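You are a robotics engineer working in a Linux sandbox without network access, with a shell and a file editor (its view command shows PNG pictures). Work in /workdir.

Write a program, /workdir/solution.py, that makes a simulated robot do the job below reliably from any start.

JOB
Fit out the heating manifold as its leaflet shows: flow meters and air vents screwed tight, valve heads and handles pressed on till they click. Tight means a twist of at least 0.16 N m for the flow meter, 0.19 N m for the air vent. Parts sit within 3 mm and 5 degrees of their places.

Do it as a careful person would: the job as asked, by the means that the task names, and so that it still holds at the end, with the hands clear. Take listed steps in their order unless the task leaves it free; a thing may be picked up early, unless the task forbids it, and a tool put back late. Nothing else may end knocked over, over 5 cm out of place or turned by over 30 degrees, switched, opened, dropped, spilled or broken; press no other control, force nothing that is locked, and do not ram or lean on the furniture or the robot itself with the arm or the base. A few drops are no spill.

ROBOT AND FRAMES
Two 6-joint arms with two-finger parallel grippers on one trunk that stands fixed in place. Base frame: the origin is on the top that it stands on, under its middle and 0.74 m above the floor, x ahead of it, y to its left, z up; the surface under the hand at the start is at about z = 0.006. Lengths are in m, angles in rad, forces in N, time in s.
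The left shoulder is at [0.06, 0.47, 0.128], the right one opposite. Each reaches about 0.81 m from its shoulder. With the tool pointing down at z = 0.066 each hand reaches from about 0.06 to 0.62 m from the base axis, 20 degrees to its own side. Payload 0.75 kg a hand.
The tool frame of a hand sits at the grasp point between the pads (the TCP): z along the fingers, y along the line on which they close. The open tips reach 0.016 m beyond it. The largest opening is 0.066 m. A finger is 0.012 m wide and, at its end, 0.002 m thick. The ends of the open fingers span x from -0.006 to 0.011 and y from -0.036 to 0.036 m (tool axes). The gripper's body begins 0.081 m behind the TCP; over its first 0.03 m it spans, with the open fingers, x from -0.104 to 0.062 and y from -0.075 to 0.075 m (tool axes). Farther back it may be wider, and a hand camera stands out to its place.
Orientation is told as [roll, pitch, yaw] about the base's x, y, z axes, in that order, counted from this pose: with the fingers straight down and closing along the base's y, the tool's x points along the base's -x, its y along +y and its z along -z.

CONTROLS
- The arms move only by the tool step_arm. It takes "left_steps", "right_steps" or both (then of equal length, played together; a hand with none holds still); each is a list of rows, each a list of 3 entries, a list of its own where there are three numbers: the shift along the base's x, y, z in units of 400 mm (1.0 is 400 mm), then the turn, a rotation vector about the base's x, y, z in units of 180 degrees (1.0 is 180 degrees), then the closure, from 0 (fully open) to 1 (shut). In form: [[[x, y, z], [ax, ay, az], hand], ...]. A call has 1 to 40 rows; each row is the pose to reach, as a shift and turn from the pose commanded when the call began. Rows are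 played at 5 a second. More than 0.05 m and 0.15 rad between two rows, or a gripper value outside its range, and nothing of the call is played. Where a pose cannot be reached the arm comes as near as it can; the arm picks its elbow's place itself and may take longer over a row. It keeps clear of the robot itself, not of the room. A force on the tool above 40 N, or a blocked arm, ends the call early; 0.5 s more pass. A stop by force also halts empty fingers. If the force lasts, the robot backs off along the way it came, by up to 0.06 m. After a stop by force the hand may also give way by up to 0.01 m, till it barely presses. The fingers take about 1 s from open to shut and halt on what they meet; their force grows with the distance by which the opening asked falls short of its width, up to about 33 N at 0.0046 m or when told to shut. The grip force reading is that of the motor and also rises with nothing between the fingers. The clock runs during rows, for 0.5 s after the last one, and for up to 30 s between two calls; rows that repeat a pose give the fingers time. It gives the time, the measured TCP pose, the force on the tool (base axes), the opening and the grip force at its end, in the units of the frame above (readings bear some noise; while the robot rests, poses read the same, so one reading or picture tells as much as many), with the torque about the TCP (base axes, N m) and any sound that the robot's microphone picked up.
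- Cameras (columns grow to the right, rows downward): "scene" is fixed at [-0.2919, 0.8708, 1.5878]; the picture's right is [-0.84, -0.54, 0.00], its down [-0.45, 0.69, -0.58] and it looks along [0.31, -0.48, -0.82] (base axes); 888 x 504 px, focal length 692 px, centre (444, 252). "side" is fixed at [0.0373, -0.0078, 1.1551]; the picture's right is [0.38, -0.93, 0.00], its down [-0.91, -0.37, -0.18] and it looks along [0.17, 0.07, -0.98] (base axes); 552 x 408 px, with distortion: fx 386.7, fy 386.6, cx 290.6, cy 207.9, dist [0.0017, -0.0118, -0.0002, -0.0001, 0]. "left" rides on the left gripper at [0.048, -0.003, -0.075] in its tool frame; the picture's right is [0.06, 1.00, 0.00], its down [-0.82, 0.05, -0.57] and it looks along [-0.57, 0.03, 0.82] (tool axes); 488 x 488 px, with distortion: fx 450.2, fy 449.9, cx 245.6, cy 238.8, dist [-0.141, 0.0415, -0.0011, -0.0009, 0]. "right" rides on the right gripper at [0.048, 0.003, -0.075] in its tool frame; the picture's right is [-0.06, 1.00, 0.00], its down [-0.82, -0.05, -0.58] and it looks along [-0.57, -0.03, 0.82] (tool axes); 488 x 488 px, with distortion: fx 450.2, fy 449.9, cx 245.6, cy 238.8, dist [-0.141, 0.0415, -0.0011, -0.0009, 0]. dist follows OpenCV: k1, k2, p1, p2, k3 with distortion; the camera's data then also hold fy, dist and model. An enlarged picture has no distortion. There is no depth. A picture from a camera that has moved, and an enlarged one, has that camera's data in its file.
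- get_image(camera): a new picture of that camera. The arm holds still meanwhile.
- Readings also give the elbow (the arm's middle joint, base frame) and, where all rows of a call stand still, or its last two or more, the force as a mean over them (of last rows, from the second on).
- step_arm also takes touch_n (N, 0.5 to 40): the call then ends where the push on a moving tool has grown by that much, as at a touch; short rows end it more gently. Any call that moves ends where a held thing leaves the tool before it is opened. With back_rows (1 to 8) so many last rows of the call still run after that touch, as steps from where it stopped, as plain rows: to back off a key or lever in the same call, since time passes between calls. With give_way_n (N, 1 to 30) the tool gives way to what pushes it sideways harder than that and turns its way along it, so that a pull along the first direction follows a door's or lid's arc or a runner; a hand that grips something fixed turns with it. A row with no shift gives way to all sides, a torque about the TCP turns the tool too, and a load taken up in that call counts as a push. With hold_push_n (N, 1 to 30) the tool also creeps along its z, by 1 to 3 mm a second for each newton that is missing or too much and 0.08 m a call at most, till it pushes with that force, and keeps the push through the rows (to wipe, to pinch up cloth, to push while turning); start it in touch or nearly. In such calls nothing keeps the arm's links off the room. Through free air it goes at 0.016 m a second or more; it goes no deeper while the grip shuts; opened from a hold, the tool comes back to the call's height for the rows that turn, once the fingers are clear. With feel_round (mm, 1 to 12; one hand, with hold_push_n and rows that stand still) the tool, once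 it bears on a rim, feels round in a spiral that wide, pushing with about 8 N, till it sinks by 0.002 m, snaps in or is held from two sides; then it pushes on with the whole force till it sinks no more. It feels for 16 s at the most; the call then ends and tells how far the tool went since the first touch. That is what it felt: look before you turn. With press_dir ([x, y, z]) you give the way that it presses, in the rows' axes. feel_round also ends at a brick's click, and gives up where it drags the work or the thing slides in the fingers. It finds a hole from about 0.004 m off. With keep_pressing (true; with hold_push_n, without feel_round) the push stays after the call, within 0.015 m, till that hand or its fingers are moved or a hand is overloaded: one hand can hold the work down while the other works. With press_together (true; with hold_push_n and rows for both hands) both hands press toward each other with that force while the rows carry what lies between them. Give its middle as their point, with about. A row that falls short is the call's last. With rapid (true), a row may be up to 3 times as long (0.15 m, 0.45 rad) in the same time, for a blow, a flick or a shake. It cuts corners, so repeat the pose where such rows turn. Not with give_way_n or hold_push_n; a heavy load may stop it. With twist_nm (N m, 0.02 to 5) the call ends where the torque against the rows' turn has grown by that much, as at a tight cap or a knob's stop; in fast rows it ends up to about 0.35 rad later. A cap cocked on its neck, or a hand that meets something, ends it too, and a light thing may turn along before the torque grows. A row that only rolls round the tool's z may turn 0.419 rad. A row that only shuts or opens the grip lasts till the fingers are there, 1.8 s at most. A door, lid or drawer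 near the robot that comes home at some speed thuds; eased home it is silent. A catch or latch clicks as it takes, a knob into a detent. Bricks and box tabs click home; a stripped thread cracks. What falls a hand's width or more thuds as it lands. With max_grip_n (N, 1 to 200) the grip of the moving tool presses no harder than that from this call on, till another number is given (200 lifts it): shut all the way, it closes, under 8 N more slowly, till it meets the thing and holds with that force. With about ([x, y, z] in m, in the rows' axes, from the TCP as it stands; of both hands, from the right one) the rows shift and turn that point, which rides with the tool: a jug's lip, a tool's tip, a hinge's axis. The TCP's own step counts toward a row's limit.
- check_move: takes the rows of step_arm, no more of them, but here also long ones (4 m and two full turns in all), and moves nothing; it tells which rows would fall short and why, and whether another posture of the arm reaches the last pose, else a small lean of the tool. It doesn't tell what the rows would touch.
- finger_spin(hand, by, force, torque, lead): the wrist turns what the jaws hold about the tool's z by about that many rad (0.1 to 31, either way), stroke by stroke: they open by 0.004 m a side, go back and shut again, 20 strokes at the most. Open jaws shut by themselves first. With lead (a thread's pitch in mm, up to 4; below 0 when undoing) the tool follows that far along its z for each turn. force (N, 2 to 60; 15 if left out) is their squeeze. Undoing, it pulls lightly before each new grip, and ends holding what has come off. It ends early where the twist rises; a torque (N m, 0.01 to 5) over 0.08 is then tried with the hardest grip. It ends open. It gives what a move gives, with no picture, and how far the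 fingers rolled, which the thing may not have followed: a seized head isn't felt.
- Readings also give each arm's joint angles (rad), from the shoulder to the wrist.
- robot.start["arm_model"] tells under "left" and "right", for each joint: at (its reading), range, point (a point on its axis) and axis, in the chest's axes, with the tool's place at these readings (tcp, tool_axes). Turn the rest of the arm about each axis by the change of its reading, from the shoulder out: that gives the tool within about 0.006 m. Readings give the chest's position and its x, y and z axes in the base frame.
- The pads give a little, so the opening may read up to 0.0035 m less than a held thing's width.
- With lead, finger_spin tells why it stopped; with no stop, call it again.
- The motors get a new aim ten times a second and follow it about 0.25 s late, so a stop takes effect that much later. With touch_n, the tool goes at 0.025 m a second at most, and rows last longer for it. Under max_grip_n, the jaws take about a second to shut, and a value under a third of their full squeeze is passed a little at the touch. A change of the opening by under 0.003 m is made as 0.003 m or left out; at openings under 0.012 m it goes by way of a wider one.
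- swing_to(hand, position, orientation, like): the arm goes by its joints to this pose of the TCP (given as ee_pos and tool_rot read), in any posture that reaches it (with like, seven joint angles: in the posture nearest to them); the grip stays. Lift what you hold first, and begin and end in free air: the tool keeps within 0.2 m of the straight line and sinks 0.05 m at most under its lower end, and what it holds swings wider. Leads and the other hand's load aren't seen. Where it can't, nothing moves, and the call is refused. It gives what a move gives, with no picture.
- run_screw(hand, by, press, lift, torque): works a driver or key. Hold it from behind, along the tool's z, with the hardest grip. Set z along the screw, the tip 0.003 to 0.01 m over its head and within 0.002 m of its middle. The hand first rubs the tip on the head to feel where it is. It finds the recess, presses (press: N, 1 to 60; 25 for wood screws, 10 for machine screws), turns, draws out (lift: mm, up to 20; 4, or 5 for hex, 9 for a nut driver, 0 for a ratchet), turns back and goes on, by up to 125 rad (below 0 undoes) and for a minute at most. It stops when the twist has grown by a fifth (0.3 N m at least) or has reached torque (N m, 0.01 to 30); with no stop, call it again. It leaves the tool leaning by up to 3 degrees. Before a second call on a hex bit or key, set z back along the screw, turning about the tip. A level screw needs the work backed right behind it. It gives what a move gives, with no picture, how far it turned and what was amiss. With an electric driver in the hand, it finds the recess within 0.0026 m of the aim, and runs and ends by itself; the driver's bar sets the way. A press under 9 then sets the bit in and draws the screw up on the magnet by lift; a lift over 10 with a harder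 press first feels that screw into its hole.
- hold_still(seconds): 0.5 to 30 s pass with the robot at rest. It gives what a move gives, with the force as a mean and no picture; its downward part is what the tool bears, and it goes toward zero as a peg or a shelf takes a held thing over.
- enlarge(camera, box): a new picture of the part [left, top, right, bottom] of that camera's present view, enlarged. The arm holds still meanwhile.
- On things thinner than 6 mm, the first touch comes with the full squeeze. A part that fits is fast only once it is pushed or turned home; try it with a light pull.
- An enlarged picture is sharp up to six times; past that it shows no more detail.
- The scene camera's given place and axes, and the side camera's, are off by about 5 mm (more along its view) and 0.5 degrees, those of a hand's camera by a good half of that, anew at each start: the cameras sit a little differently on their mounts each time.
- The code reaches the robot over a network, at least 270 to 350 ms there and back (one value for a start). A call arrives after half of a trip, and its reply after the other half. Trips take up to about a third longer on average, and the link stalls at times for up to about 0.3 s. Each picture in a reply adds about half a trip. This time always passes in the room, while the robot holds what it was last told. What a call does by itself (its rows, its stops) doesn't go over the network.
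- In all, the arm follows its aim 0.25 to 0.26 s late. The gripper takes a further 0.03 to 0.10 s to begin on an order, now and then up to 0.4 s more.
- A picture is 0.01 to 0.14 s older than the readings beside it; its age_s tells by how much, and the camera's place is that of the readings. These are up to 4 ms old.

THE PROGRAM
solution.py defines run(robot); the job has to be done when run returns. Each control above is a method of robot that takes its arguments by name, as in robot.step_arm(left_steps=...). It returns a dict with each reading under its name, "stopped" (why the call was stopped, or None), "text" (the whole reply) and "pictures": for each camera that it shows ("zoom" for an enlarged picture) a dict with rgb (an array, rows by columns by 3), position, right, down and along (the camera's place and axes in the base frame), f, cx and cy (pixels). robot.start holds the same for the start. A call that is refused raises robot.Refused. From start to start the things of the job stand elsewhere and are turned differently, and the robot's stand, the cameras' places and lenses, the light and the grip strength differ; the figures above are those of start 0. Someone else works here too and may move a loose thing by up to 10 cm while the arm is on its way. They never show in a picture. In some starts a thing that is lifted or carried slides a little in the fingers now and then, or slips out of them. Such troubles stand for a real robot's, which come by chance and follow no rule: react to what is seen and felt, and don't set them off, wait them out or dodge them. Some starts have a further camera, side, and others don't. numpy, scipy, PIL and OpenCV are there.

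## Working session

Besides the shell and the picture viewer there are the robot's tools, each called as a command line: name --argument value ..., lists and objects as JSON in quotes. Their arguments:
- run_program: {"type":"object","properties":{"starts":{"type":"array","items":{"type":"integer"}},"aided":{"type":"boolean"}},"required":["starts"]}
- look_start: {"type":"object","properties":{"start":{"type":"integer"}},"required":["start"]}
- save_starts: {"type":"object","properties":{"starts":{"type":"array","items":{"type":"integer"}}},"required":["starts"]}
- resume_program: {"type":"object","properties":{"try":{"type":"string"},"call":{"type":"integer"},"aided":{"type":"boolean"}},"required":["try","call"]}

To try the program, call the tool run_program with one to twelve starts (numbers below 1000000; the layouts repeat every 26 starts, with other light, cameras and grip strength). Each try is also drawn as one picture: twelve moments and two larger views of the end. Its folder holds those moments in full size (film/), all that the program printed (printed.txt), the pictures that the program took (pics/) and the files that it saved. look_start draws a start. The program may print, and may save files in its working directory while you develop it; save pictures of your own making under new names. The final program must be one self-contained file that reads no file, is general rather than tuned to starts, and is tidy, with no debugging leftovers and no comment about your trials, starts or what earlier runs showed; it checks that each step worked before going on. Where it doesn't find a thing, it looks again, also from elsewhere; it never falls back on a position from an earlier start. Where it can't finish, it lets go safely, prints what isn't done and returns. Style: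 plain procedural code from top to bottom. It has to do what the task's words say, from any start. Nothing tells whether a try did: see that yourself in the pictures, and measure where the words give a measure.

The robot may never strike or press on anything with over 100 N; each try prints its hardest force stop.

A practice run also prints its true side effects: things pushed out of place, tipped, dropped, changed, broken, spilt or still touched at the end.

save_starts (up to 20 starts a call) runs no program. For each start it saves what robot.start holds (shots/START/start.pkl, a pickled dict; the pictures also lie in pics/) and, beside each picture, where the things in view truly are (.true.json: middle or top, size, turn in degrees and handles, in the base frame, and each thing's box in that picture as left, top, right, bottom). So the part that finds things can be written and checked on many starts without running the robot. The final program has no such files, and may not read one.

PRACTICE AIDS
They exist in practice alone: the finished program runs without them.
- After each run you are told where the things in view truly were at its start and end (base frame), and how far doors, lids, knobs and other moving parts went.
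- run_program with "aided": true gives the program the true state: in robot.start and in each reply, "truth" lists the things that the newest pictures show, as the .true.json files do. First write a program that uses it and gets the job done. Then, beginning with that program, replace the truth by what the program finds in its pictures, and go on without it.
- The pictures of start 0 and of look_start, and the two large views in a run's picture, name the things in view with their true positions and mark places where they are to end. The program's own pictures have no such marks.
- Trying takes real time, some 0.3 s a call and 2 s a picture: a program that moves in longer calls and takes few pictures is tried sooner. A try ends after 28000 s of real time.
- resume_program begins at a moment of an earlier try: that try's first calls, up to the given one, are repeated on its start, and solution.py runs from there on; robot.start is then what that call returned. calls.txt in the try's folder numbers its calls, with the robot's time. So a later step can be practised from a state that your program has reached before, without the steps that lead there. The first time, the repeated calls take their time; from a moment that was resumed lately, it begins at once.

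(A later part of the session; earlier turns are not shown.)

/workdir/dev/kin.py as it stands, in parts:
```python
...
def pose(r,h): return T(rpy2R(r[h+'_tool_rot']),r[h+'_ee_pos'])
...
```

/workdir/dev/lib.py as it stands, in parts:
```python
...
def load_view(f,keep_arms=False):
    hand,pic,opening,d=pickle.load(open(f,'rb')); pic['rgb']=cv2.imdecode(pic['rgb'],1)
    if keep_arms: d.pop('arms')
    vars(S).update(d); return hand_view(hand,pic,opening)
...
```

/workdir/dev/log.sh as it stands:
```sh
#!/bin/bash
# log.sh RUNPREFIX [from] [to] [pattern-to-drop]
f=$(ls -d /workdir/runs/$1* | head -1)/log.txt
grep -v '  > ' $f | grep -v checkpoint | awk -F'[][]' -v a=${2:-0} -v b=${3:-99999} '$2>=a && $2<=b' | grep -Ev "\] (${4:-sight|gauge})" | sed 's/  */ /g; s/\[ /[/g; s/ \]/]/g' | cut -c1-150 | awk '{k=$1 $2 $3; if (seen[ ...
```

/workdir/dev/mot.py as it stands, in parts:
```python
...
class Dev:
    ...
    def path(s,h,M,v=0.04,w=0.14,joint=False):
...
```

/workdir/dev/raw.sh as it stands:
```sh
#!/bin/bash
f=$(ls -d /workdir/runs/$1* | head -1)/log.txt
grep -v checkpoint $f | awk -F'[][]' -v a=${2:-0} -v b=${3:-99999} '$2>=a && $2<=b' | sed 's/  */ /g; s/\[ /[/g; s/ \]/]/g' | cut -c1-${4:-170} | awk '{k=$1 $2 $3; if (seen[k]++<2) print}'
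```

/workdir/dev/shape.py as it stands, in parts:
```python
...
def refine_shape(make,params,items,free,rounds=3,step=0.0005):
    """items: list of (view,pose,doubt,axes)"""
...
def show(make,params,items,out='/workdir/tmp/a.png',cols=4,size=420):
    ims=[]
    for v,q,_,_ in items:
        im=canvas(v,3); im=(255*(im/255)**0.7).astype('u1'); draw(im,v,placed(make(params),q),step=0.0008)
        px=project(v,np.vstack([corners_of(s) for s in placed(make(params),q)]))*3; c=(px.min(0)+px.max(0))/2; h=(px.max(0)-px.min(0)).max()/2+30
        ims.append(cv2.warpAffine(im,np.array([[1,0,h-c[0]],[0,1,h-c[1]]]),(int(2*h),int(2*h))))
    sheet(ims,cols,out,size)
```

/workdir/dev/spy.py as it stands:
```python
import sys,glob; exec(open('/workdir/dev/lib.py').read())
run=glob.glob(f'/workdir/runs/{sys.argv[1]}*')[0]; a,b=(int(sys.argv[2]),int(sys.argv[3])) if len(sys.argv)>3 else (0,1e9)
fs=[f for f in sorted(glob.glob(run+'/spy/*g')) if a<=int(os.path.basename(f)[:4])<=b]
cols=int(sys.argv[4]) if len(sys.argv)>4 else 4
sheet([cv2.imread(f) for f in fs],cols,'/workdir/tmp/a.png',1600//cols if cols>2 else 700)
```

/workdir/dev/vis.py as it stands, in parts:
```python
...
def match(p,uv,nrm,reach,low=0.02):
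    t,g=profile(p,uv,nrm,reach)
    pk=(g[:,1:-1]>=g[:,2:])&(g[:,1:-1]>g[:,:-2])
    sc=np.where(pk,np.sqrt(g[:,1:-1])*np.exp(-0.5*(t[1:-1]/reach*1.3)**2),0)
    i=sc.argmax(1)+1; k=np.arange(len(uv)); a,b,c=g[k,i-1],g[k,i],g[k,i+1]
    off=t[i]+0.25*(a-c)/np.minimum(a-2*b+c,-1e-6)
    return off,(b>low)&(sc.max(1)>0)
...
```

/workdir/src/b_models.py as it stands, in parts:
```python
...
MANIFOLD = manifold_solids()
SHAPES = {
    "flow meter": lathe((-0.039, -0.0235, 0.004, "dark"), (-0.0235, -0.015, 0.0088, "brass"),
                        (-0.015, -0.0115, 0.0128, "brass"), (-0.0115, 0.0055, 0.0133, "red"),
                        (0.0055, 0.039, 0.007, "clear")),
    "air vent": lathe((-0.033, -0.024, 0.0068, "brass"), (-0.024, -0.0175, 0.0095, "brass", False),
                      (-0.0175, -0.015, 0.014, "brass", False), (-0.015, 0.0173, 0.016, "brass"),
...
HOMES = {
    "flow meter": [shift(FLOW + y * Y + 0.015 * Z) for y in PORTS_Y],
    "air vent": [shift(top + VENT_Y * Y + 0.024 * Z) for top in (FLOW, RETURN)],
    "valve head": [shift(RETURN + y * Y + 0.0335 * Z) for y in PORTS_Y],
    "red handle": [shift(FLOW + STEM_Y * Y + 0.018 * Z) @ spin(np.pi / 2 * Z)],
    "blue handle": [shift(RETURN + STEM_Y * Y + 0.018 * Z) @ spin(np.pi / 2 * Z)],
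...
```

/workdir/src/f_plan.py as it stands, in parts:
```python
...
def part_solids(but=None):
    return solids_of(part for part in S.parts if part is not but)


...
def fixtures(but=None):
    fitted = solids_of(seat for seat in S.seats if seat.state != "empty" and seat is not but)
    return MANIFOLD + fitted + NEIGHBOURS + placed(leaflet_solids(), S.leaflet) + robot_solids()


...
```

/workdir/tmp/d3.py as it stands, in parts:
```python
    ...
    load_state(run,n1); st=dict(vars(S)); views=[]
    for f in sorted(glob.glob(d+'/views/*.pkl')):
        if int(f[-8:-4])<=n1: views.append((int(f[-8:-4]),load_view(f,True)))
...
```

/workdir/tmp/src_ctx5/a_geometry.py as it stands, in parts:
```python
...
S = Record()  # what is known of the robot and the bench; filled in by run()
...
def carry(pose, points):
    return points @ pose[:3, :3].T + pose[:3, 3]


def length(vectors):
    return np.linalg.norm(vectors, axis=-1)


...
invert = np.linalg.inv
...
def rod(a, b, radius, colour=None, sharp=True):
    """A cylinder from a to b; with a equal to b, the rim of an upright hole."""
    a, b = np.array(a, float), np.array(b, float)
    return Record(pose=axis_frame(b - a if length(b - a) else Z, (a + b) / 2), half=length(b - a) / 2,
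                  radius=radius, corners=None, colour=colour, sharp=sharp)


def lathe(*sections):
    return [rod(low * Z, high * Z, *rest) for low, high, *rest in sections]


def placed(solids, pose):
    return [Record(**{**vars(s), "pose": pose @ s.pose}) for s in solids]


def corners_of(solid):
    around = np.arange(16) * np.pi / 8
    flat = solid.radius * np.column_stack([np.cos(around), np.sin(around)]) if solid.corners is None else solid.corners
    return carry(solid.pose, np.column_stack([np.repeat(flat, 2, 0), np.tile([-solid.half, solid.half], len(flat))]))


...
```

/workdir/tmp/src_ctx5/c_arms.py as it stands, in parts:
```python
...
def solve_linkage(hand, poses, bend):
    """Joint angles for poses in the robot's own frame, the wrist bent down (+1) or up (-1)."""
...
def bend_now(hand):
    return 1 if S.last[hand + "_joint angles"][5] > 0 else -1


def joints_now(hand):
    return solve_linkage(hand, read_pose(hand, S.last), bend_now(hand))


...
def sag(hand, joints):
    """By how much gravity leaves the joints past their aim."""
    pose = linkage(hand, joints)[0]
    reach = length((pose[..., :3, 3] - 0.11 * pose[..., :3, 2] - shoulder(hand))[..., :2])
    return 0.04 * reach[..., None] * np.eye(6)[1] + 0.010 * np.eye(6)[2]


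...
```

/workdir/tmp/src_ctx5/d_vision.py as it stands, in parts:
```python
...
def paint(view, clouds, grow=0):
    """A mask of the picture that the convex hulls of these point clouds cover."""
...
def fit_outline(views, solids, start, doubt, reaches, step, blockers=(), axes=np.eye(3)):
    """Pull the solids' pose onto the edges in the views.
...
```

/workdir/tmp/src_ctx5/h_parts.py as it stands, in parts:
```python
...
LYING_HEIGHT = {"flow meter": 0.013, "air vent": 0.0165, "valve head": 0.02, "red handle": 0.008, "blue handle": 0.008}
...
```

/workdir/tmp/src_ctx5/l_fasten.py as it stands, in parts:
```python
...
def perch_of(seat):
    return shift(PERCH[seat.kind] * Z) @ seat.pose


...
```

```bash
cd /workdir && cat > tmp/d4.py <<'E'
exec(open('/workdir/dev/lib.py').read())
import re
for run in ['035_start28','035_start31','035_start36','035_start33','031_start27']:
    d=glob.glob(f'/workdir/runs/{run}*')[0]
    calls={}
    for l in open(d+'/log.txt'):
        m=re.match(r"\[(\d+)\]   > step_arm \{'(left|right)_steps': (\d+)(.*)",l)
        if m and 'STOPPED' not in l and int(m[3])>=8 and m[4].startswith('}'): calls[int(m[1])]=m[2]
    data={'left':[], 'right':[]}
    for n,h in calls.items():
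        try:
            a=pickle.load(open(f'{d}/states/{n-1:04d}.pkl','rb'))[0]; b=pickle.load(open(f'{d}/states/{n:04d}.pkl','rb'))[0]
        except FileNotFoundError: continue
        vars(S).update(a); q0=joints_now(h); vars(S).update(b); q=joints_now(h); arm=S.arms[h]
        if arm.way is None: continue
        way=a['arms'][h].way
        # the aim is updated after the call; state n is saved before the next call
        aim=solve_linkage(h,arm.aim,bend_now(h))
        if np.abs(aim-q).max()>0.08: continue
        data[h].append((q-aim-sag(h,q),way,q-q0,q))
    for h in data:
        if len(data[h])<10: continue
        e,w,mv,q=map(np.array,zip(*data[h])); out=[]
        for j in range(6):
            k=(np.abs(mv[:,j])>0.05)&(np.sign(mv[:,j])==w[:,j])
            A=np.column_stack([-w[k,j],np.ones(k.sum())]); c=np.linalg.lstsq(A,e[k,j],rcond=None)[0]
            out.append('%5.1f %5.1f (%3.1f)'%(c[0]*1e3,c[1]*1e3,np.std(e[k,j]-A@c)*1e3))
        print(run,h[0],len(e),' | '.join(out))
E
python3 tmp/d4.py
```

```text
035_start28 l 117   4.3   1.1 (2.1) |   9.7  -0.8 (4.8) |   7.5  -0.2 (4.6) |   2.6  -2.5 (5.8) |   0.3  -1.0 (4.5) |   5.7  -0.6 (6.4)
035_start28 r 55   4.9   0.1 (2.2) |   9.4   0.5 (4.7) |   7.3  -0.8 (6.2) |   2.1  -2.8 (1.0) |  -0.6  -2.2 (5.4) |   4.4  -0.7 (5.2)
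035_start31 l 150   3.0   3.0 (4.8) |   8.3  -4.0 (3.7) |   8.6   1.0 (4.1) |   1.6  -2.1 (2.0) |   0.4  -0.4 (3.0) |   5.7   2.0 (4.1)
035_start31 r 162   6.8   0.4 (3.0) |   6.1  -0.2 (4.2) |   8.5  -2.5 (6.9) |   2.0   0.1 (4.6) |  -3.4  -3.3 (4.2) |   5.4  -1.5 (4.3)
035_start36 l 140   3.4  -0.6 (3.8) |   9.8  -2.5 (4.6) |   6.3   0.5 (5.6) |   2.0  -0.5 (4.6) |   1.5  -1.0 (4.0) |   4.0  -1.0 (6.4)
035_start36 r 28   4.7   0.9 (2.2) |  13.9   0.2 (5.1) |   8.8   2.0 (5.5) |   3.5  -3.3 (4.6) |   1.0  -1.0 (3.7) |   5.1   3.0 (6.2)
035_start33 l 15   0.0   0.0 (nan) |   6.3  -6.3 (1.4) |   5.4   5.4 (2.4) |   0.0   0.0 (nan) |   0.0   0.0 (nan) |   0.0   0.0 (nan)
035_start33 r 21   0.0   0.0 (nan) |   4.8  -4.8 (1.2) |   3.4   3.4 (3.6) |   0.0   0.0 (nan) |  15.1 -15.1 (0.0) |   0.0   0.0 (nan)
031_start27 l 61   3.4  -0.4 (3.7) |   8.3  -0.1 (4.7) |   8.6   1.2 (5.2) |   1.5  -2.0 (3.6) |   0.4  -3.0 (3.9) |   2.9  -4.3 (5.6)
031_start27 r 40   1.1   1.1 (2.8) |  10.4  -5.4 (4.3) |   9.5  -0.1 (6.3) |   1.3  -4.0 (3.6) |   0.8   0.0 (2.6) |   5.6   0.6 (3.8)
numpy/_core/_methods.py:222: RuntimeWarning: Degrees of freedom <= 0 for slice
  ret = _var(a, axis=axis, dtype=dtype, out=out, ddof=ddof,
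numpy/_core/_methods.py:180: RuntimeWarning: invalid value encountered in divide
  arrmean = um.true_divide(arrmean, div, out=arrmean,
numpy/_core/_methods.py:214: RuntimeWarning: invalid value encountered in scalar divide
  ret = ret.dtype.type(ret / rcount)
```

```bash
cd /workdir && dev/log.sh 035_start36 836 873 | cut -c1-100; dev/log.sh 035_start36 990 1020 | cut -c1-100; cat > tmp/d5.py <<'E'
exec(open('/workdir/dev/lib.py').read())
import re
for run in sys.argv[1:]:
    d=glob.glob(f'/workdir/runs/{run}*')[0]; log=open(d+'/log.txt').read()
    for m in re.finditer(r'\[(\d+)\] to seat \[\s*(\S+)\s+(\S+?)\s*\](.*)',log):
        n=int(m[1]); nxt=min(k for k in [int(f[-8:-4]) for f in glob.glob(d+'/views/*.pkl')] if k>n)
        rest=re.search(r'\] (felt|rests) (.*)',log[m.end():]); out=''
        for k in (n,nxt):
            v=load_view(f'{d}/views/{k:04d}.pkl'); part=S.arms[v.hand].held
            if not part: continue
            bl=part_solids()+fixtures()[len(MANIFOLD):]+placed(SHAPES[part.kind],v.tool@part.grip)
            v.free&=~paint(v,[corners_of(s) for s in placed(SHAPES[part.kind],v.tool@part.grip)],6)
            fit=fit_outline([v],MANIFOLD,np.eye(4),[0.003]*3+[0.01]*3,(10,7,5,3,2,2),0.002,bl)
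            p=np.array([float(m[2]),float(m[3]),0.108 if float(m[2])>0 else 0.08])
            J=np.hstack([np.eye(3),np.cross(np.eye(3),p-fit.pose[:3,3]).T]); sd=np.sqrt(np.diag(J@invert(fit.sureness)@J.T))
            out+=' | %.2f %4d %s +-%s'%(fit.share,fit.count,np.round((carry(fit.pose,p)-p)*1000,1),np.round(sd*1000,1))
        print(n,v.hand[0],part.kind[:5] if part else '',re.sub(' +',' ',out),'=>',rest[1],rest[2] if rest else '')
E
python3 tmp/d5.py 035_start28 035_start36
```

```text
[837] touch [0.1 0.8 3.]
[839] in hand 0.7 280 d [0.2 -0. -0.1] [0. -1.7 0.] at [-44.9 -24.1 114.7] [0.5 1.9]
[839] rests [0.1 0.9 3.2]
[845] on seat 0.64 413 [-0. 0.8 8.1] [-1.9 1.2 -0.]
[850] top [-1. 1.7 9.1]
[851] pressed 8 [-1.3 2.2 7.6] [2.2, -3.4, 8.3] []
[852] pressed 14 [-2.5 2.8 5.8] [0.7, -1.9, 9.4] []
[853] pressed 19 [-2.4 3. 5.2] [-0.6, -0.5, 14.5] []
[854] pressed 24 [-1.9 2.4 4.7] [1.5, -2.5, 17.9] []
[855] pressed 28 [-2.2 2.4 4.2] [1.5, -3.9, 21.6] []
[856] pressed 32 [-2.5 2. 3.9] [2.7, -3.1, 24.9] []
[857] pressed 36 [-2.6 2. 1.6] [1.2, -4.7, 27.0] []
[859] SEAT valve head loose
[863] on seat 0.62 426 [-1.5 1.1 -0.3] [-4.5 -0.6 -0.]
[868] top [0.4 0.5 1.9]
[869] pressed 8 [0.4 0.6 1.7] [-0.3, -2.1, 6.4] []
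[870] pressed 14 [0.6 -0.2 1.2] [1.3, -2.8, 11.7] []
[871] pressed 19 [0.4 -0.4 0.5] [-0.4, -0.2, 15.0] ['snap']
[873] SEAT valve head fast
[873] choose valve head [-90. 216. 21.] [-0.73 -0.68 0.] left 0.04 [0.654 0. -0.001 0.007] pick 0.59
[996] top [0.7 0. 13.8]
[997] pressed 8 [0.8 -0.3 12.8] [1.7, 0.1, 2.7] []
[998] pressed 14 [-1. 0.8 7.8] [0.9, 0.6, 2.2] []
[999] pressed 19 [-2.3 1.6 3.3] [0.3, 0.3, 2.4] []
[1000] pressed 24 [-3.1 1.7 0.8] [-0.5, -0.1, 5.4] []
[1001] pressed 28 [-3.3 1.6 0.6] [-2.4, 0.8, 10.8] []
[1002] pressed 32 [-3.3 1.6 0.6] [-0.6, -0.1, 14.2] []
[1003] pressed 36 [-3.3 1.6 0.4] [1.5, -0.3, 20.0] []
[1005] SEAT red handle loose
[1009] on seat 0.78 309 [0.6 -1. 0.2] [-2.2 -1.5 -0.9]
[1014] top [-0.6 1.5 0.8]
[1015] pressed 8 [-0.6 1.5 0.7] [0.5, -0.3, 5.7] []
[1016] pressed 14 [-0.6 1.6 0.5] [1.2, -0.5, 14.7] []
[1017] pressed 19 [-0.7 1.7 0.4] [-1.0, 0.3, 17.6] []
[1018] pressed 24 [-0.4 1.7 -0.7] [0.9, -0.2, 25.1] ['snap']
[1020] SEAT red handle fast
[1020] choose blue handle [50. 238. 8.] [-0.98 -0.19 0.] left 0.056 [2.356 1. -0.002 0.011] pick 1.8
133 r flow   | 0.77 982 [ 0.6 -0.5 -0. ] +-[0.1 0.1 0.2] | 0.74 923 [ 0.5 -0.2 -0. ] +-[0.1 0.1 0.2] => felt [-0.2  0.4 -1.9]
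222 r flow   | 0.80 656 [-0.1 -0.1 0.1] +-[0.1 0.2 0.3] | 0.81 637 [-0.2 -0.4 0.3] +-[0.1 0.2 0.2] => rests [1.2 0.8 1.5]
295 l flow   | 0.62 56 [ 0. -0.1 0.5] +-[2.3 2.4 1.3] | 0.68 189 [ 0.1 -0.2 0.3] +-[1.2 0.8 0.5] => felt [-2.6 -2.3  0.5]
313 l flow   | 0.79 179 [-0.4 -0.1 0.1] +-[0.6 0.7 0.7] | 0.77 355 [-0.3 0.1 -0. ] +-[0.4 0.4 0.3] => felt [-1.4 -2.7  0.7]
331 l flow   | 0.00 0 [0. 0. 0.] +-[3.2 3.2 3. ] | 0.66 174 [0.3 0.4 0.1] +-[1.1 0.7 0.5] => felt [-2.9 -2.5  0.6]
350 l flow   | 0.61 70 [-0.2 0.2 -0. ] +-[2.2 2.2 1.3] | 0.58 166 [-0. -0.1 -0.2] +-[0.9 0.9 0.4] => felt [-2.8 -2.5  0.4]
391 l flow   | 0.80 659 [ 0.3 0.2 -0.1] +-[0.1 0.2 0.3] | 0.75 668 [ 0.1 0.1 -0.1] +-[0.1 0.2 0.2] => rests [-0.9 -0.7 -2.1]
492 l flow   | 0.85 732 [-0.1 -0.2 0. ] +-[0.1 0.1 0.2] | 0.80 672 [ 0.1 -0.1 0.1] +-[0.1 0.1 0.2] => rests [-0.1 -0.5 -2. ]
559 l air v  | 0.86 559 [-0.7 0.2 0. ] +-[0.1 0.1 0.2] | 0.89 474 [-0.2 0.1 -0. ] +-[0.1 0.1 0.2] => rests [ 0.6 -0.7  0.3]
654 r air v  | 0.71 640 [ 0.2 0.8 -0.2] +-[0.1 0.1 0.2] | 0.78 502 [0. 0.4 0.1] +-[0.1 0.1 0.2] => rests [ 0.8 -0.3 -2.1]
726 l valve  | 0.74 898 [0.1 0.1 0.5] +-[0.1 0.1 0.2] | 0.76 650 [0.2 0.1 0.4] +-[0.1 0.1 0.2] => felt [-0.  -0.7 -1.2]
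768 l valve  | 0.96 271 [-0. 0.3 0.2] +-[0.4 0.6 0.3] | 0.94 169 [0.1 0.3 0.5] +-[0.5 1.5 0.4] => felt [-0.2 -1.1  0.1]
780 l valve  | 0.93 285 [-0. -0.2 0.1] +-[0.5 0.7 0.4] | 0.97 188 [ 0.1 -0.6 0.3] +-[0.5 1.7 0.4] => felt [-0.2 -1.1  0.1]
793 l valve  | 0.91 281 [-0.1 0.2 0. ] +-[0.5 0.8 0.4] | 0.93 161 [ 0.3 -0.6 0.4] +-[0.6 1.6 0.4] => felt [-0.2 -1.1  0.1]
806 l valve  | 0.88 138 [-0.1 -0.2 0.1] +-[0.9 0.6 0.5] | 0.89 250 [-0.2 -0.4 -0.3] +-[0.3 0.2 0.2] => felt [-0.2 -1.1  0.1]
860 l valve  | 0.95 300 [-0.2 0.4 0.9] +-[0.1 0.4 0.3] | 0.86 273 [-0.1 0.3 0.9] +-[0.1 0.4 0.3] => felt [ 0.6 -2.3 -1.1]
927 r valve  | 0.77 524 [ 0.8 -0.2 -0.1] +-[0.1 0.2 0.4] | 0.83 423 [ 1. -0.3 0. ] +-[0.1 0.2 0.4] => felt [ 0.9  1.7 -1.3]
995 l red h  | 0.79 312 [0.3 0.2 0.7] +-[0.1 0.2 0.3] | 0.85 305 [ 0.1 -0.1 0.8] +-[0.1 0.1 0.3] => felt [-0.1 -1.3 -1.2]
1087 l blue   | 0.75 195 [-0.3 -0.4 -0. ] +-[0.1 0.1 0.3] | 0.86 161 [-0.2 -0.1 0.5] +-[0.1 0.1 0.2] => rests [-0.4  0.4 -1. ]
157 l flow   | 0.64 695 [-0.1 -0.1 -1.1] +-[0.1 0.2 0.4] | 0.61 616 [-0.2 0. -0.8] +-[0.1 0.1 0.3] => rests [ 0.3  0.6 -1.2]
253 r flow   | 0.78 467 [0.6 0.5 0.1] +-[0.1 0.3 0.5] | 0.75 535 [0.7 0.4 0.2] +-[0.1 0.3 0.4] => felt [ 1.   0.5 -1.1]
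325 l flow   | 0.77 758 [ 0.6 0.2 -0.2] +-[0.1 0.2 0.2] | 0.78 740 [ 0.2 0.1 -0.3] +-[0.1 0.1 0.2] => felt [-0.2 -0.9 -1.8]
433 l flow   | 0.85 889 [ 0.2 -0.3 -0.5] +-[0.1 0.1 0.2] | 0.84 980 [ 0.1 -0.2 -0.6] +-[0.1 0.1 0.2] => rests [ 0.2 -1.2 -2.1]
522 l air v  | 0.00 0 [0. 0. 0.] +-[3.5 3.2 3.3] | 0.95 97 [ 1.2 -0.5 -0.7] +-[0.7 0.3 0.5] => rests [ 1.3 -0.9 -2.3]
622 r air v  | 0.62 448 [-0. 0.6 -0.2] +-[0.4 1.3 0.5] | 0.73 877 [-0.6 -0.2 -0.3] +-[0.1 0.6 0.1] => rests [0.3 1.1 1.1]
697 l valve  | 0.73 664 [ 0. -0.5 0.2] +-[0.1 0.1 0.2] | 0.77 709 [-0.4 -0.1 0.1] +-[0.1 0.1 0.1] => felt [-1.4 -1.  -1.2]
763 l valve  | 0.74 472 [0.3 0. 0.2] +-[0.1 0.1 0.3] | 0.68 268 [ 0.2 0.2 -0.3] +-[0.1 0.1 0.5] => felt [-0.6 -0.1 -1.9]
828 l valve  | 0.83 380 [-0. 0.3 1.2] +-[0.1 0.1 0.2] | 0.77 310 [-0.1 -0.4 0. ] +-[0.1 0.1 0.2] => rests [0.1 0.9 3.2]
887 l valve  | 0.61 527 [-0.8 0.6 -0.3] +-[0.3 0.3 0.3] | 0.80 538 [-0. -0.5 0.9] +-[0.1 0.3 0.2] => felt [-0.9  0.3  0.1]
973 l red h  | 0.68 515 [ 0.1 -0.9 -0.3] +-[0.1 0.2 0.3] | 0.81 369 [-0.4 0. 0. ] +-[0.1 0.2 0.3] => rests [ 0.1 -1.2 -0.7]
1099 l blue   | 0.87 253 [-0.6 -0.4 0.7] +-[0.1 0.3 0.5] | 0.93 202 [-0.7 -0.5 0.9] +-[0.2 0.4 0.5] => felt [-0.1 -1.4 -1.6]
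```

```bash
cd /workdir && dev/raw.sh 035_start28 302 311 260 | grep -v get_image; dev/log.sh 035_start28 755 822 | cut -c1-120;  python3 dev/spy.py 035_start28 305 309 2
```

```text
[302] > step_arm {'left_steps': 10, 'touch_n': 4} p=[52.6 31.3 134.4] F=[0.8, -0.7, 0.2] T=[0.09, -0.01, -0.01] w=0.0246 ff=33.1 STOPPED stopped in row 6 (left hand): the force on the tool changed by as much as was asked; the c 
[303] > swing_to {'hand': 'left'} p=[52.6 31.4 134.4] F=[0.4, -0.3, 0.9] T=[0.05, 0.06, 0.01] w=0.0246 ff=33.2 
[303] touch [0.1 0. 3.8]
[304] > hold_still {'seconds': 0.5} p=[52.6 31.4 134.4] F=[1.1, -0.3, 2.5] T=[0.09, 0.02, -0.03] w=0.0246 ff=33.3 
[305] in hand 0.71 557 d [-0.1 -0. 0.2] [0. 0.1 -0.1] at [44.9 24.9 132.9] [-0.4 0.5]
[306] > step_arm {'left_steps': 3, 'hold_push_n': 5, 'feel_round': 4, 'press_dir': [0.0010865864552790055, -0.010715465058385935, -0.9999419973870773]} p=[49.9 29.4 130.8] F=[3.2, -1.5, 0.8] T=[0.29, 0.15, -0.09] w=0.0248 ff=32.8 STOPPED stopped in row 3 (left
[307] > swing_to {'hand': 'left'} p=[49.9 29.4 130.8] F=[2.4, -0.7, 1.8] T=[0.26, 0.13, -0.07] w=0.0248 ff=33.2 
[307] felt [-2.6 -2.3 0.5]
[308] > hold_still {'seconds': 0.5} p=[49.9 29.4 130.8] F=[1.0, -1.6, 2.2] T=[0.27, 0.13, 0.01] w=0.0248 ff=33.1 
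[309] in hand 0.8 493 d [-0. -0.1 0.4] [0.3 0.2 -0.8] at [42. 22.5 129.4] [0.5 0.6]
[310] > step_arm {'left_steps': 12} p=[49.3 29.9 159.7] F=[-0.4, -0.1, -4.0] T=[0.02, -0.11, 0.03] w=0.0246 ff=33.4 
[311] > step_arm {'left_steps': 6} p=[50.8 33.2 173.8] F=[6.5, -3.1, -1.4] T=[0.08, 0.01, -0.08] w=0.0246 ff=33.1 
[755] SEAT valve head fast
[755] choose valve head [12. 279. 22.] [-0.98 -0.21 0.01] left 0.04 [0.916 0. 0.001 0.002] pick 1.49 seat 1.72 total 3.2
[759] close 0.57 268 2.46 22.5 [0. 0. -0.3] [0. -0.1 -0.3]
[761] at grasp [-1.1 0.9 -1.1]
[765] in hand 0.6 414 d [0.5 0. 0.9] [-0.2 0.7 0.3] at [13. 277.4 80.2] [-56.1 -11.8]
[768] in hand 0.64 414 d [0. -0. -0.] [-0. 0.2 0.1] at [-42.1 27.4 156.3] [-0.4 -0.3]
[768] to seat [-0.045 0.025] 1.7 [0.66 0.05 2.19 1.29 0.75 -1.89]
[771] in hand 0.39 398 d [0.6 -0.1 -0.3] [0.3 3.4 -0.4] at [-43.7 26. 134.9] [0.1 -3.8]
[772] above [-0. -0.5 17.5]
[774] touch [0.2 -1.2 8.3]
[776] in hand 0.22 469 d [-5.8 0.3 6.] [-0.1 -17.8 -0.1] at [-44.4 15.6 121.5] [-0.6 18.]
[780] in hand 0.64 414 d [-0.6 0.1 0.3] [-0.3 -3.1 0.4] at [-46.2 25. 153.7] [-0.6 2.4]
[780] to seat [-0.045 0.025] 1.53 [0.64 0.06 2.22 1.42 0.77 -2.02]
[783] in hand 0.4 398 d [0.6 -0.1 -0.4] [0.2 3.3 -0.3] at [-43. 25.8 135.1] [0. -3.3]
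[785] above [-0.7 -0.4 16.2]
[787] touch [-0.5 0.5 7.]
[789] in hand 0.28 488 d [2.2 -0. 7.] [-0.3 -3. 0.5] at [-45.5 20.8 112.7] [-0.4 3.]
[793] in hand 0.66 412 d [-0.6 0.1 0.4] [-0.2 -2.7 0.3] at [-44.8 25.9 154.] [-0.1 2.2]
[793] to seat [-0.045 0.025] 1.52 [0.64 0.06 2.22 1.42 0.78 -2.03]
[796] in hand 0.38 396 d [0.2 -0.1 -0.] [0.2 3. -0.3] at [-43.4 26.5 134.9] [-0. -3.2]
[798] above [0.3 -0.5 16.9]
[800] touch [-0.3 0.7 5.6]
[802] in hand 0.28 495 d [-5.1 0.1 10.3] [-0.2 -5.5 0.3] at [-45.2 14.2 115.9] [-0.3 5.2]
[806] in hand 0.66 404 d [-0. 0. -0.] [-0.2 -1.8 0.3] at [-41.9 26.3 156.9] [-0.4 -1.1]
[806] to seat [-0.045 0.025] 1.53 [1.26 0.7 1.19 -0.76 1.99 2.27]
[809] in hand 0.66 404 d [0. -0. -0.] [-0. 0.1 0.1] at [-44.4 24.3 133.1] [0.3 0.5]
[811] above [0.4 -0. 15.7]
[813] touch [-0.4 -0.1 4.1]
[815] in hand 0.69 404 d [0. 0. -0.1] [0. 0. -0.] at [-45.5 24.7 115.7] [-0.2 0.4]
[817] felt [-0.2 -1.1 0.1]
[819] in hand 0.68 405 d [-0. -0. 0.] [-0. -0.2 0.] at [-45.3 24. 111.6] [0. -1.6]
[819] rests [-0.3 -1. 0.1]
```

View /workdir/tmp/a.png

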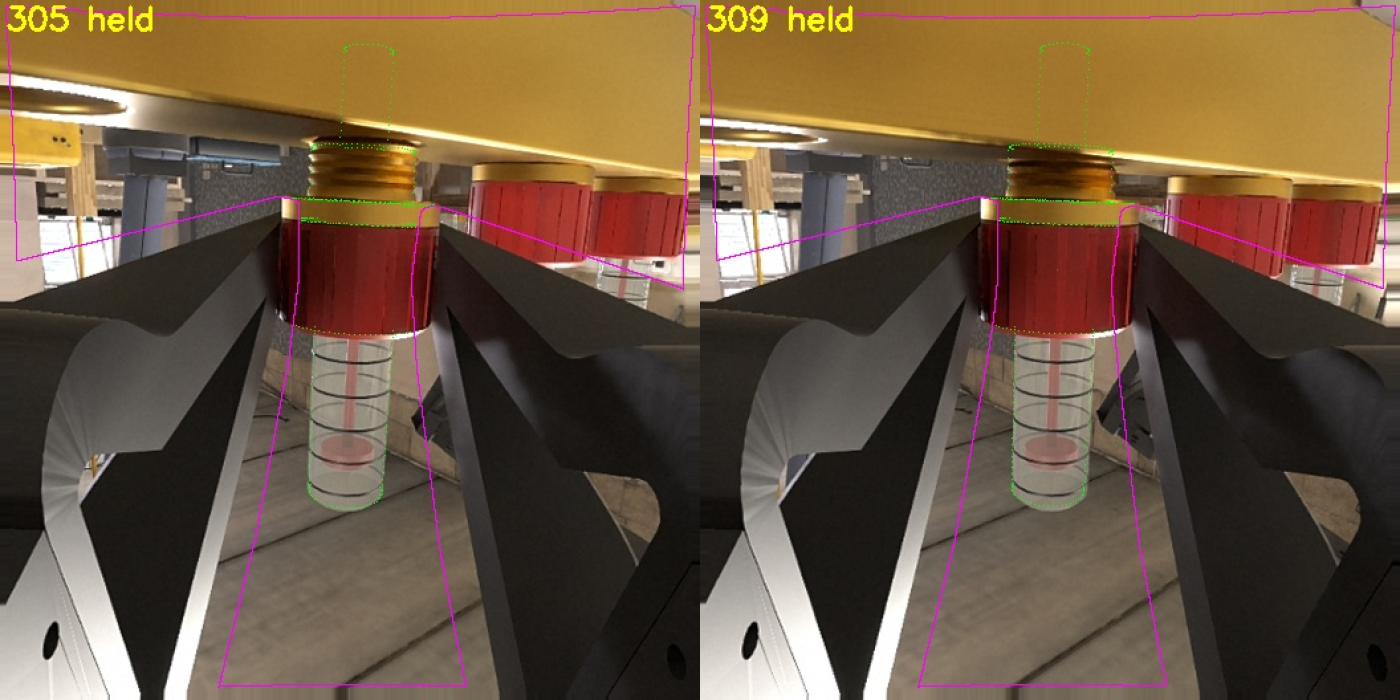

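```bash
cd /workdir && python3 dev/spy.py 035_start28 768 780 4; cat dev/shape.py; cat tmp/h3.py
```

```text
exec(open('/workdir/dev/lib.py').read())
def strength(view,solids,blockers=()):
    _,px,n=seen_outline(view,solids,list(blockers),0.0008)
    if not len(px): return np.zeros(0)
    t=np.array([-0.7,0.7]); across=px[:,None]+t[:,None]*n[:,None]
    tone=sample(view.tone,across)
    return np.sqrt(length(tone[:,1]-tone[:,0]))
def refine_shape(make,params,items,free,rounds=3,step=0.0005):
    """items: list of (view,pose,doubt,axes)"""
    def poses(p,items,reaches=(4,3,2)):
        return [(v,fit_outline([v],make(p),q,d,reaches,0.001,axes=a).pose,d,a) for v,q,d,a in items]
    def score(p,items):
        return np.mean([strength(v,placed(make(p),q)).mean() for v,q,_,_ in items])
    base=items; items=poses(params,items,(10,7,5,3,2))
    for r in range(rounds):
        for k in free:
            best=(score(params,items),params[k])
            for d in step*np.array([-4,-3,-2,-1.5,-1,-.5,.5,1,1.5,2,3,4])/(1+r):
                p=dict(params); p[k]+=d; best=max(best,(score(p,items),p[k]))
            params[k]=best[1]
        items=poses(params,items); print(r,round(score(params,items),4),{k:round(float(v)*1000,2) for k,v in params.items()},flush=True)
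    return params,items
def held_item(run,n):
    v=load_view(glob.glob(f'/workdir/runs/{run}*/views/{n:04d}.pkl')[0]); return v,S.arms[v.hand].held
def show(make,params,items,out='/workdir/tmp/a.png',cols=4,size=420):
    ims=[]
    for v,q,_,_ in items:
        im=canvas(v,3); im=(255*(im/255)**0.7).astype('u1'); draw(im,v,placed(make(params),q),step=0.0008)
        px=project(v,np.vstack([corners_of(s) for s in placed(make(params),q)]))*3; c=(px.min(0)+px.max(0))/2; h=(px.max(0)-px.min(0)).max()/2+30
        ims.append(cv2.warpAffine(im,np.array([[1,0,h-c[0]],[0,1,h-c[1]]]),(int(2*h),int(2*h))))
    sheet(ims,cols,out,size)
exec(open('/workdir/dev/shape.py').read())
def make(p):
    return lathe((p['lo'],p['z1'],p['r1'],'brass'),(p['z1'],p['z2'],p['r2'],'brass',False),(p['z2'],p['z3'],p['r3'],'brass',False),(p['z3'],p['z4'],p['r4'],'brass'),
       (p['z4'],p['z5'],p['r5'],'brass'),(p['z5'],p['z6'],p['r6'],'brass'),(p['z6'],p['hi'],p['r7'],'dark'))
P={k:v/1000 for k,v in dict(lo=-33,z1=-24,z2=-17.5,z3=-15,z4=17.3,z5=23.5,z6=25,hi=32.7,r1=6.8,r2=9.5,r3=14,r4=16,r5=17,r6=15.8,r7=4.4).items()}
items=[]
for n in (117,120,123,189,283,286,329,222):
    v,part=held_item('030',n); 
    if n in (120,123): part.grip=invert(items[0][0].tool)@items[0][1]
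    fits=[fit_outline([v],make(P),v.tool@shift((x,0,z))@spin(a*Y)@part.grip,(0.003,0.0007,0.003,0.02,0.1,0.02),(7,5,3,2),0.0012,axes=v.tool[:3,:3]) for x,z,a in product((-.004,-.002,0,.002,.004),(-.004,0,.004),(-.1,0,.1))]
    fits.sort(key=lambda f:-f.share)
    print(n,[(round(float(f.share),2),*np.round((invert(v.tool)@f.pose)[[0,2],3]*1000,1).tolist(),round(float(np.degrees(np.arctan2(*(invert(v.tool)@f.pose)[[0,2],2]))))) for f in fits[:40:6]])
    items.append((v,fits[0].pose,(0.003,0.0007,0.003,0.02,0.05,0.02),v.tool[:3,:3]))
for n in (109,181,276,296):
    v=load_view(f'/workdir/runs/030_start26/views/{n:04d}.pkl'); part=min((p for p in S.parts if p.kind=='air vent'),key=lambda p:length(p.pose[:3,3]-v.tool[:3,3]))
    q=max((fit_outline([v],make(P),part.pose@shift(z*Z),[0.006, 0.006, 0.0015, 0.04, 0.04, 0.15],CLOSE_REACHES,0.002) for z in np.arange(-4,5)*0.002),key=lambda f:f.share).pose
    items.append((v,q,(0.003,0.003,0.001,0.02,0.02,0.05),np.eye(3)))
start=[i[1] for i in items]
P,items=refine_shape(make,P,items,[k for k in P if k not in ('z1','r2','r3','z2','r4')],3)
for (v,q,_,_),s in zip(items,start): print(np.round((invert(v.tool)@q-invert(v.tool)@s)[:3,3]*1000,1),np.round(np.degrees(turn_of(invert(s)@q)),1),round(q[2,3]*1000,1))
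show(make,P,items,cols=4,size=450)
```

View /workdir/tmp/a.png

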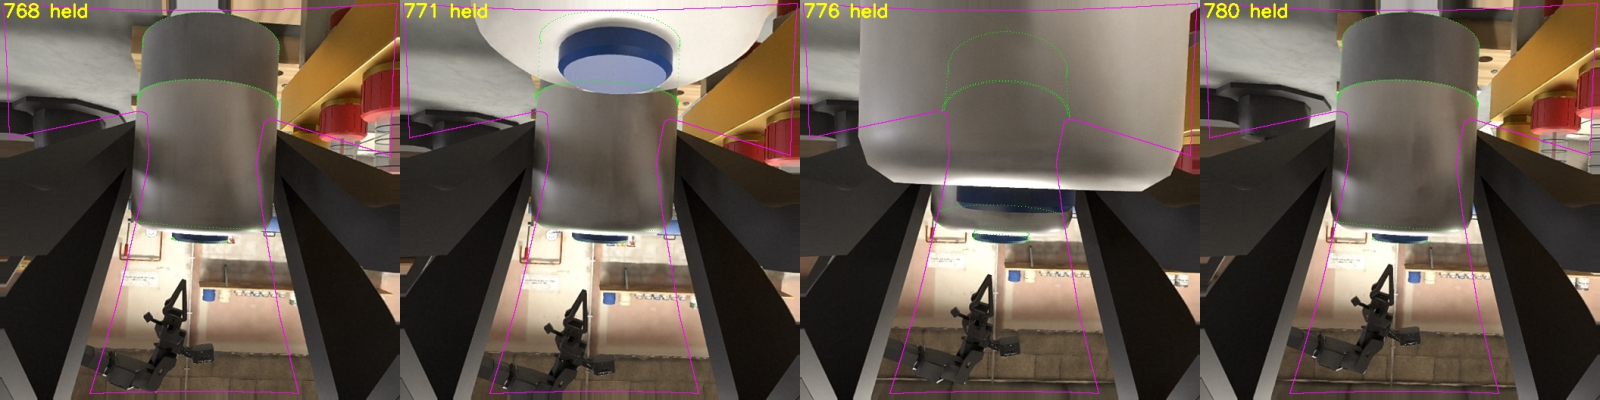

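```bash
cd /workdir && cat > tmp/h4.py <<'E'
exec(open('/workdir/dev/shape.py').read())
import re
kind=sys.argv[1]
if kind=='flow meter':
    def make(p): return lathe((p['lo'],p['z1'],p['r1'],'dark'),(p['z1'],p['z2'],p['r2'],'brass'),(p['z2'],p['z3'],p['r3'],'brass'),(p['z3'],p['z4'],p['r4'],'red'),(p['z4'],p['hi'],p['r5'],'clear'))
    P=dict(lo=-39,z1=-23.5,z2=-15,z3=-11.5,z4=5.5,hi=39,r1=4,r2=8.8,r3=12.8,r4=13.3,r5=7); free=[k for k in P if k!='z2']
else:
    def make(p): return lathe((p['lo'],p['z1'],p['r1'],'grey'),(p['z1'],p['z2'],p['r2'],'white'),(p['z2'],p['z3'],p['r3'],'white',False),(p['z3'],p['hi'],p['r4'],'blue'))+[rod(p['lo']*Z,p['lo']*Z,p['r5'])]
    P=dict(lo=-27.5,z1=-11.5,z2=22.5,z3=25.8,hi=27.5,r1=19.5,r2=20,r3=17.5,r4=8,r5=15); free=[k for k in P if k not in('lo',)]
P={k:v/1000 for k,v in P.items()}
items=[]; tags=[]
for run in ['035_start28','035_start36','031_start27','034_start27','035_start31']:
    d=glob.glob(f'/workdir/runs/{run}*')[0]; log=open(d+'/log.txt').read()
    for m in re.finditer(r'\[(\d+)\] (rests|close|on seat)',log):
        n=int(m[1])
        if not os.path.exists(f'{d}/views/{n:04d}.pkl'): continue
        v=load_view(f'{d}/views/{n:04d}.pkl'); st=pickle.load(open(f'{d}/states/{n:04d}.pkl','rb'))[0]
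        if m[2]=='rests':
            part=S.arms[v.hand].held
            if part.kind!=kind: continue
            q=v.tool@part.grip; seat=min(HOMES[kind],key=lambda h:length(h[:3,3]-q[:3,3])); q=q.copy(); q[:2,3]=seat[:2,3]
            op=S.last[v.hand+'_grip_width']
            v.free=v.whole&~paint(v,[corners_of(s) for s in fixtures() if s.half and ((v.pose[:3,3]-s.pose[:3,3])@(v.pose[:3,3]-s.pose[:3,3]))<(v.pose[:3,3]-q[:3,3])@(v.pose[:3,3]-q[:3,3]) and s.radius<0.03 and length((s.pose-q)[:2,3])>0.02],2)
            items.append((v,q,(0.0006,0.0006,0.003,0.03,0.03,0.01),np.eye(3)))
        elif m[2]=='close':
            c=[p for p in st['parts'] if p.kind==kind and length(p.pose[:3,3]-v.tool[:3,3])<0.085]
            if not c: continue
            q=min(c,key=lambda p:length(p.pose[:3,3]-carry(v.tool,0.06*Z))).pose.copy()
            if abs(q[2,2])>0.05 or abs(q[2,3]-LYING_HEIGHT[kind])>0.003: continue
            q[2,3]=LYING_HEIGHT[kind]
            items.append((v,q,(0.003,0.003,0.0004,0.01,0.01,0.05),np.eye(3)))
        else:
            s=[s for s in S.seats if s.state=='loose' and s.kind==kind]
            if not s: continue
            items.append((v,perch_of(s[0]),(0.0005,0.0005,0.003,0.02,0.02,0.01),np.eye(3)))
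        tags.append(m[2])
print({t:tags.count(t) for t in set(tags)})
start=[i[1] for i in items]
P,items=refine_shape(make,P,items,free,3)
pick=[i for t in ('rests','close','on seat') for i in [k for k,x in enumerate(tags) if x==t][::2][:4]]
show(make,P,[items[i] for i in pick],'tmp/%s.png'%kind[:4],cols=4,size=380)
E
(python3 tmp/h4.py 'flow meter' > tmp/o1 2>&1 & python3 tmp/h4.py 'valve head' > tmp/o2 2>&1; wait); cat tmp/o1 tmp/o2
```

```text
{'on seat': 14, 'close': 28, 'rests': 14}
0 0.2785 {'lo': -38.0, 'z1': -23.5, 'z2': -15.0, 'z3': -11.5, 'z4': 5.5, 'hi': 39.0, 'r1': 4.0, 'r2': 8.8, 'r3': 12.8, 'r4': 13.3, 'r5': 7.0}
1 0.2809 {'lo': -37.75, 'z1': -23.5, 'z2': -15.0, 'z3': -11.38, 'z4': 5.62, 'hi': 39.0, 'r1': 3.88, 'r2': 8.8, 'r3': 12.93, 'r4': 13.3, 'r5': 7.0}
2 0.2823 {'lo': -37.92, 'z1': -23.5, 'z2': -15.0, 'z3': -11.38, 'z4': 5.62, 'hi': 38.92, 'r1': 3.88, 'r2': 8.8, 'r3': 13.01, 'r4': 13.3, 'r5': 7.0}
{'close': 16, 'on seat': 12, 'rests': 11}
0 0.3427 {'lo': -27.5, 'z1': -11.5, 'z2': 22.25, 'z3': 27.8, 'hi': 27.75, 'r1': 19.75, 'r2': 20.0, 'r3': 15.5, 'r4': 8.0, 'r5': 15.25}
1 0.3476 {'lo': -27.5, 'z1': -11.5, 'z2': 22.12, 'z3': 27.8, 'hi': 27.75, 'r1': 19.88, 'r2': 20.0, 'r3': 14.5, 'r4': 8.12, 'r5': 15.25}
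2 0.3493 {'lo': -27.5, 'z1': -11.5, 'z2': 22.04, 'z3': 27.72, 'hi': 27.75, 'r1': 19.88, 'r2': 20.0, 'r3': 14.25, 'r4': 8.12, 'r5': 15.25}
```

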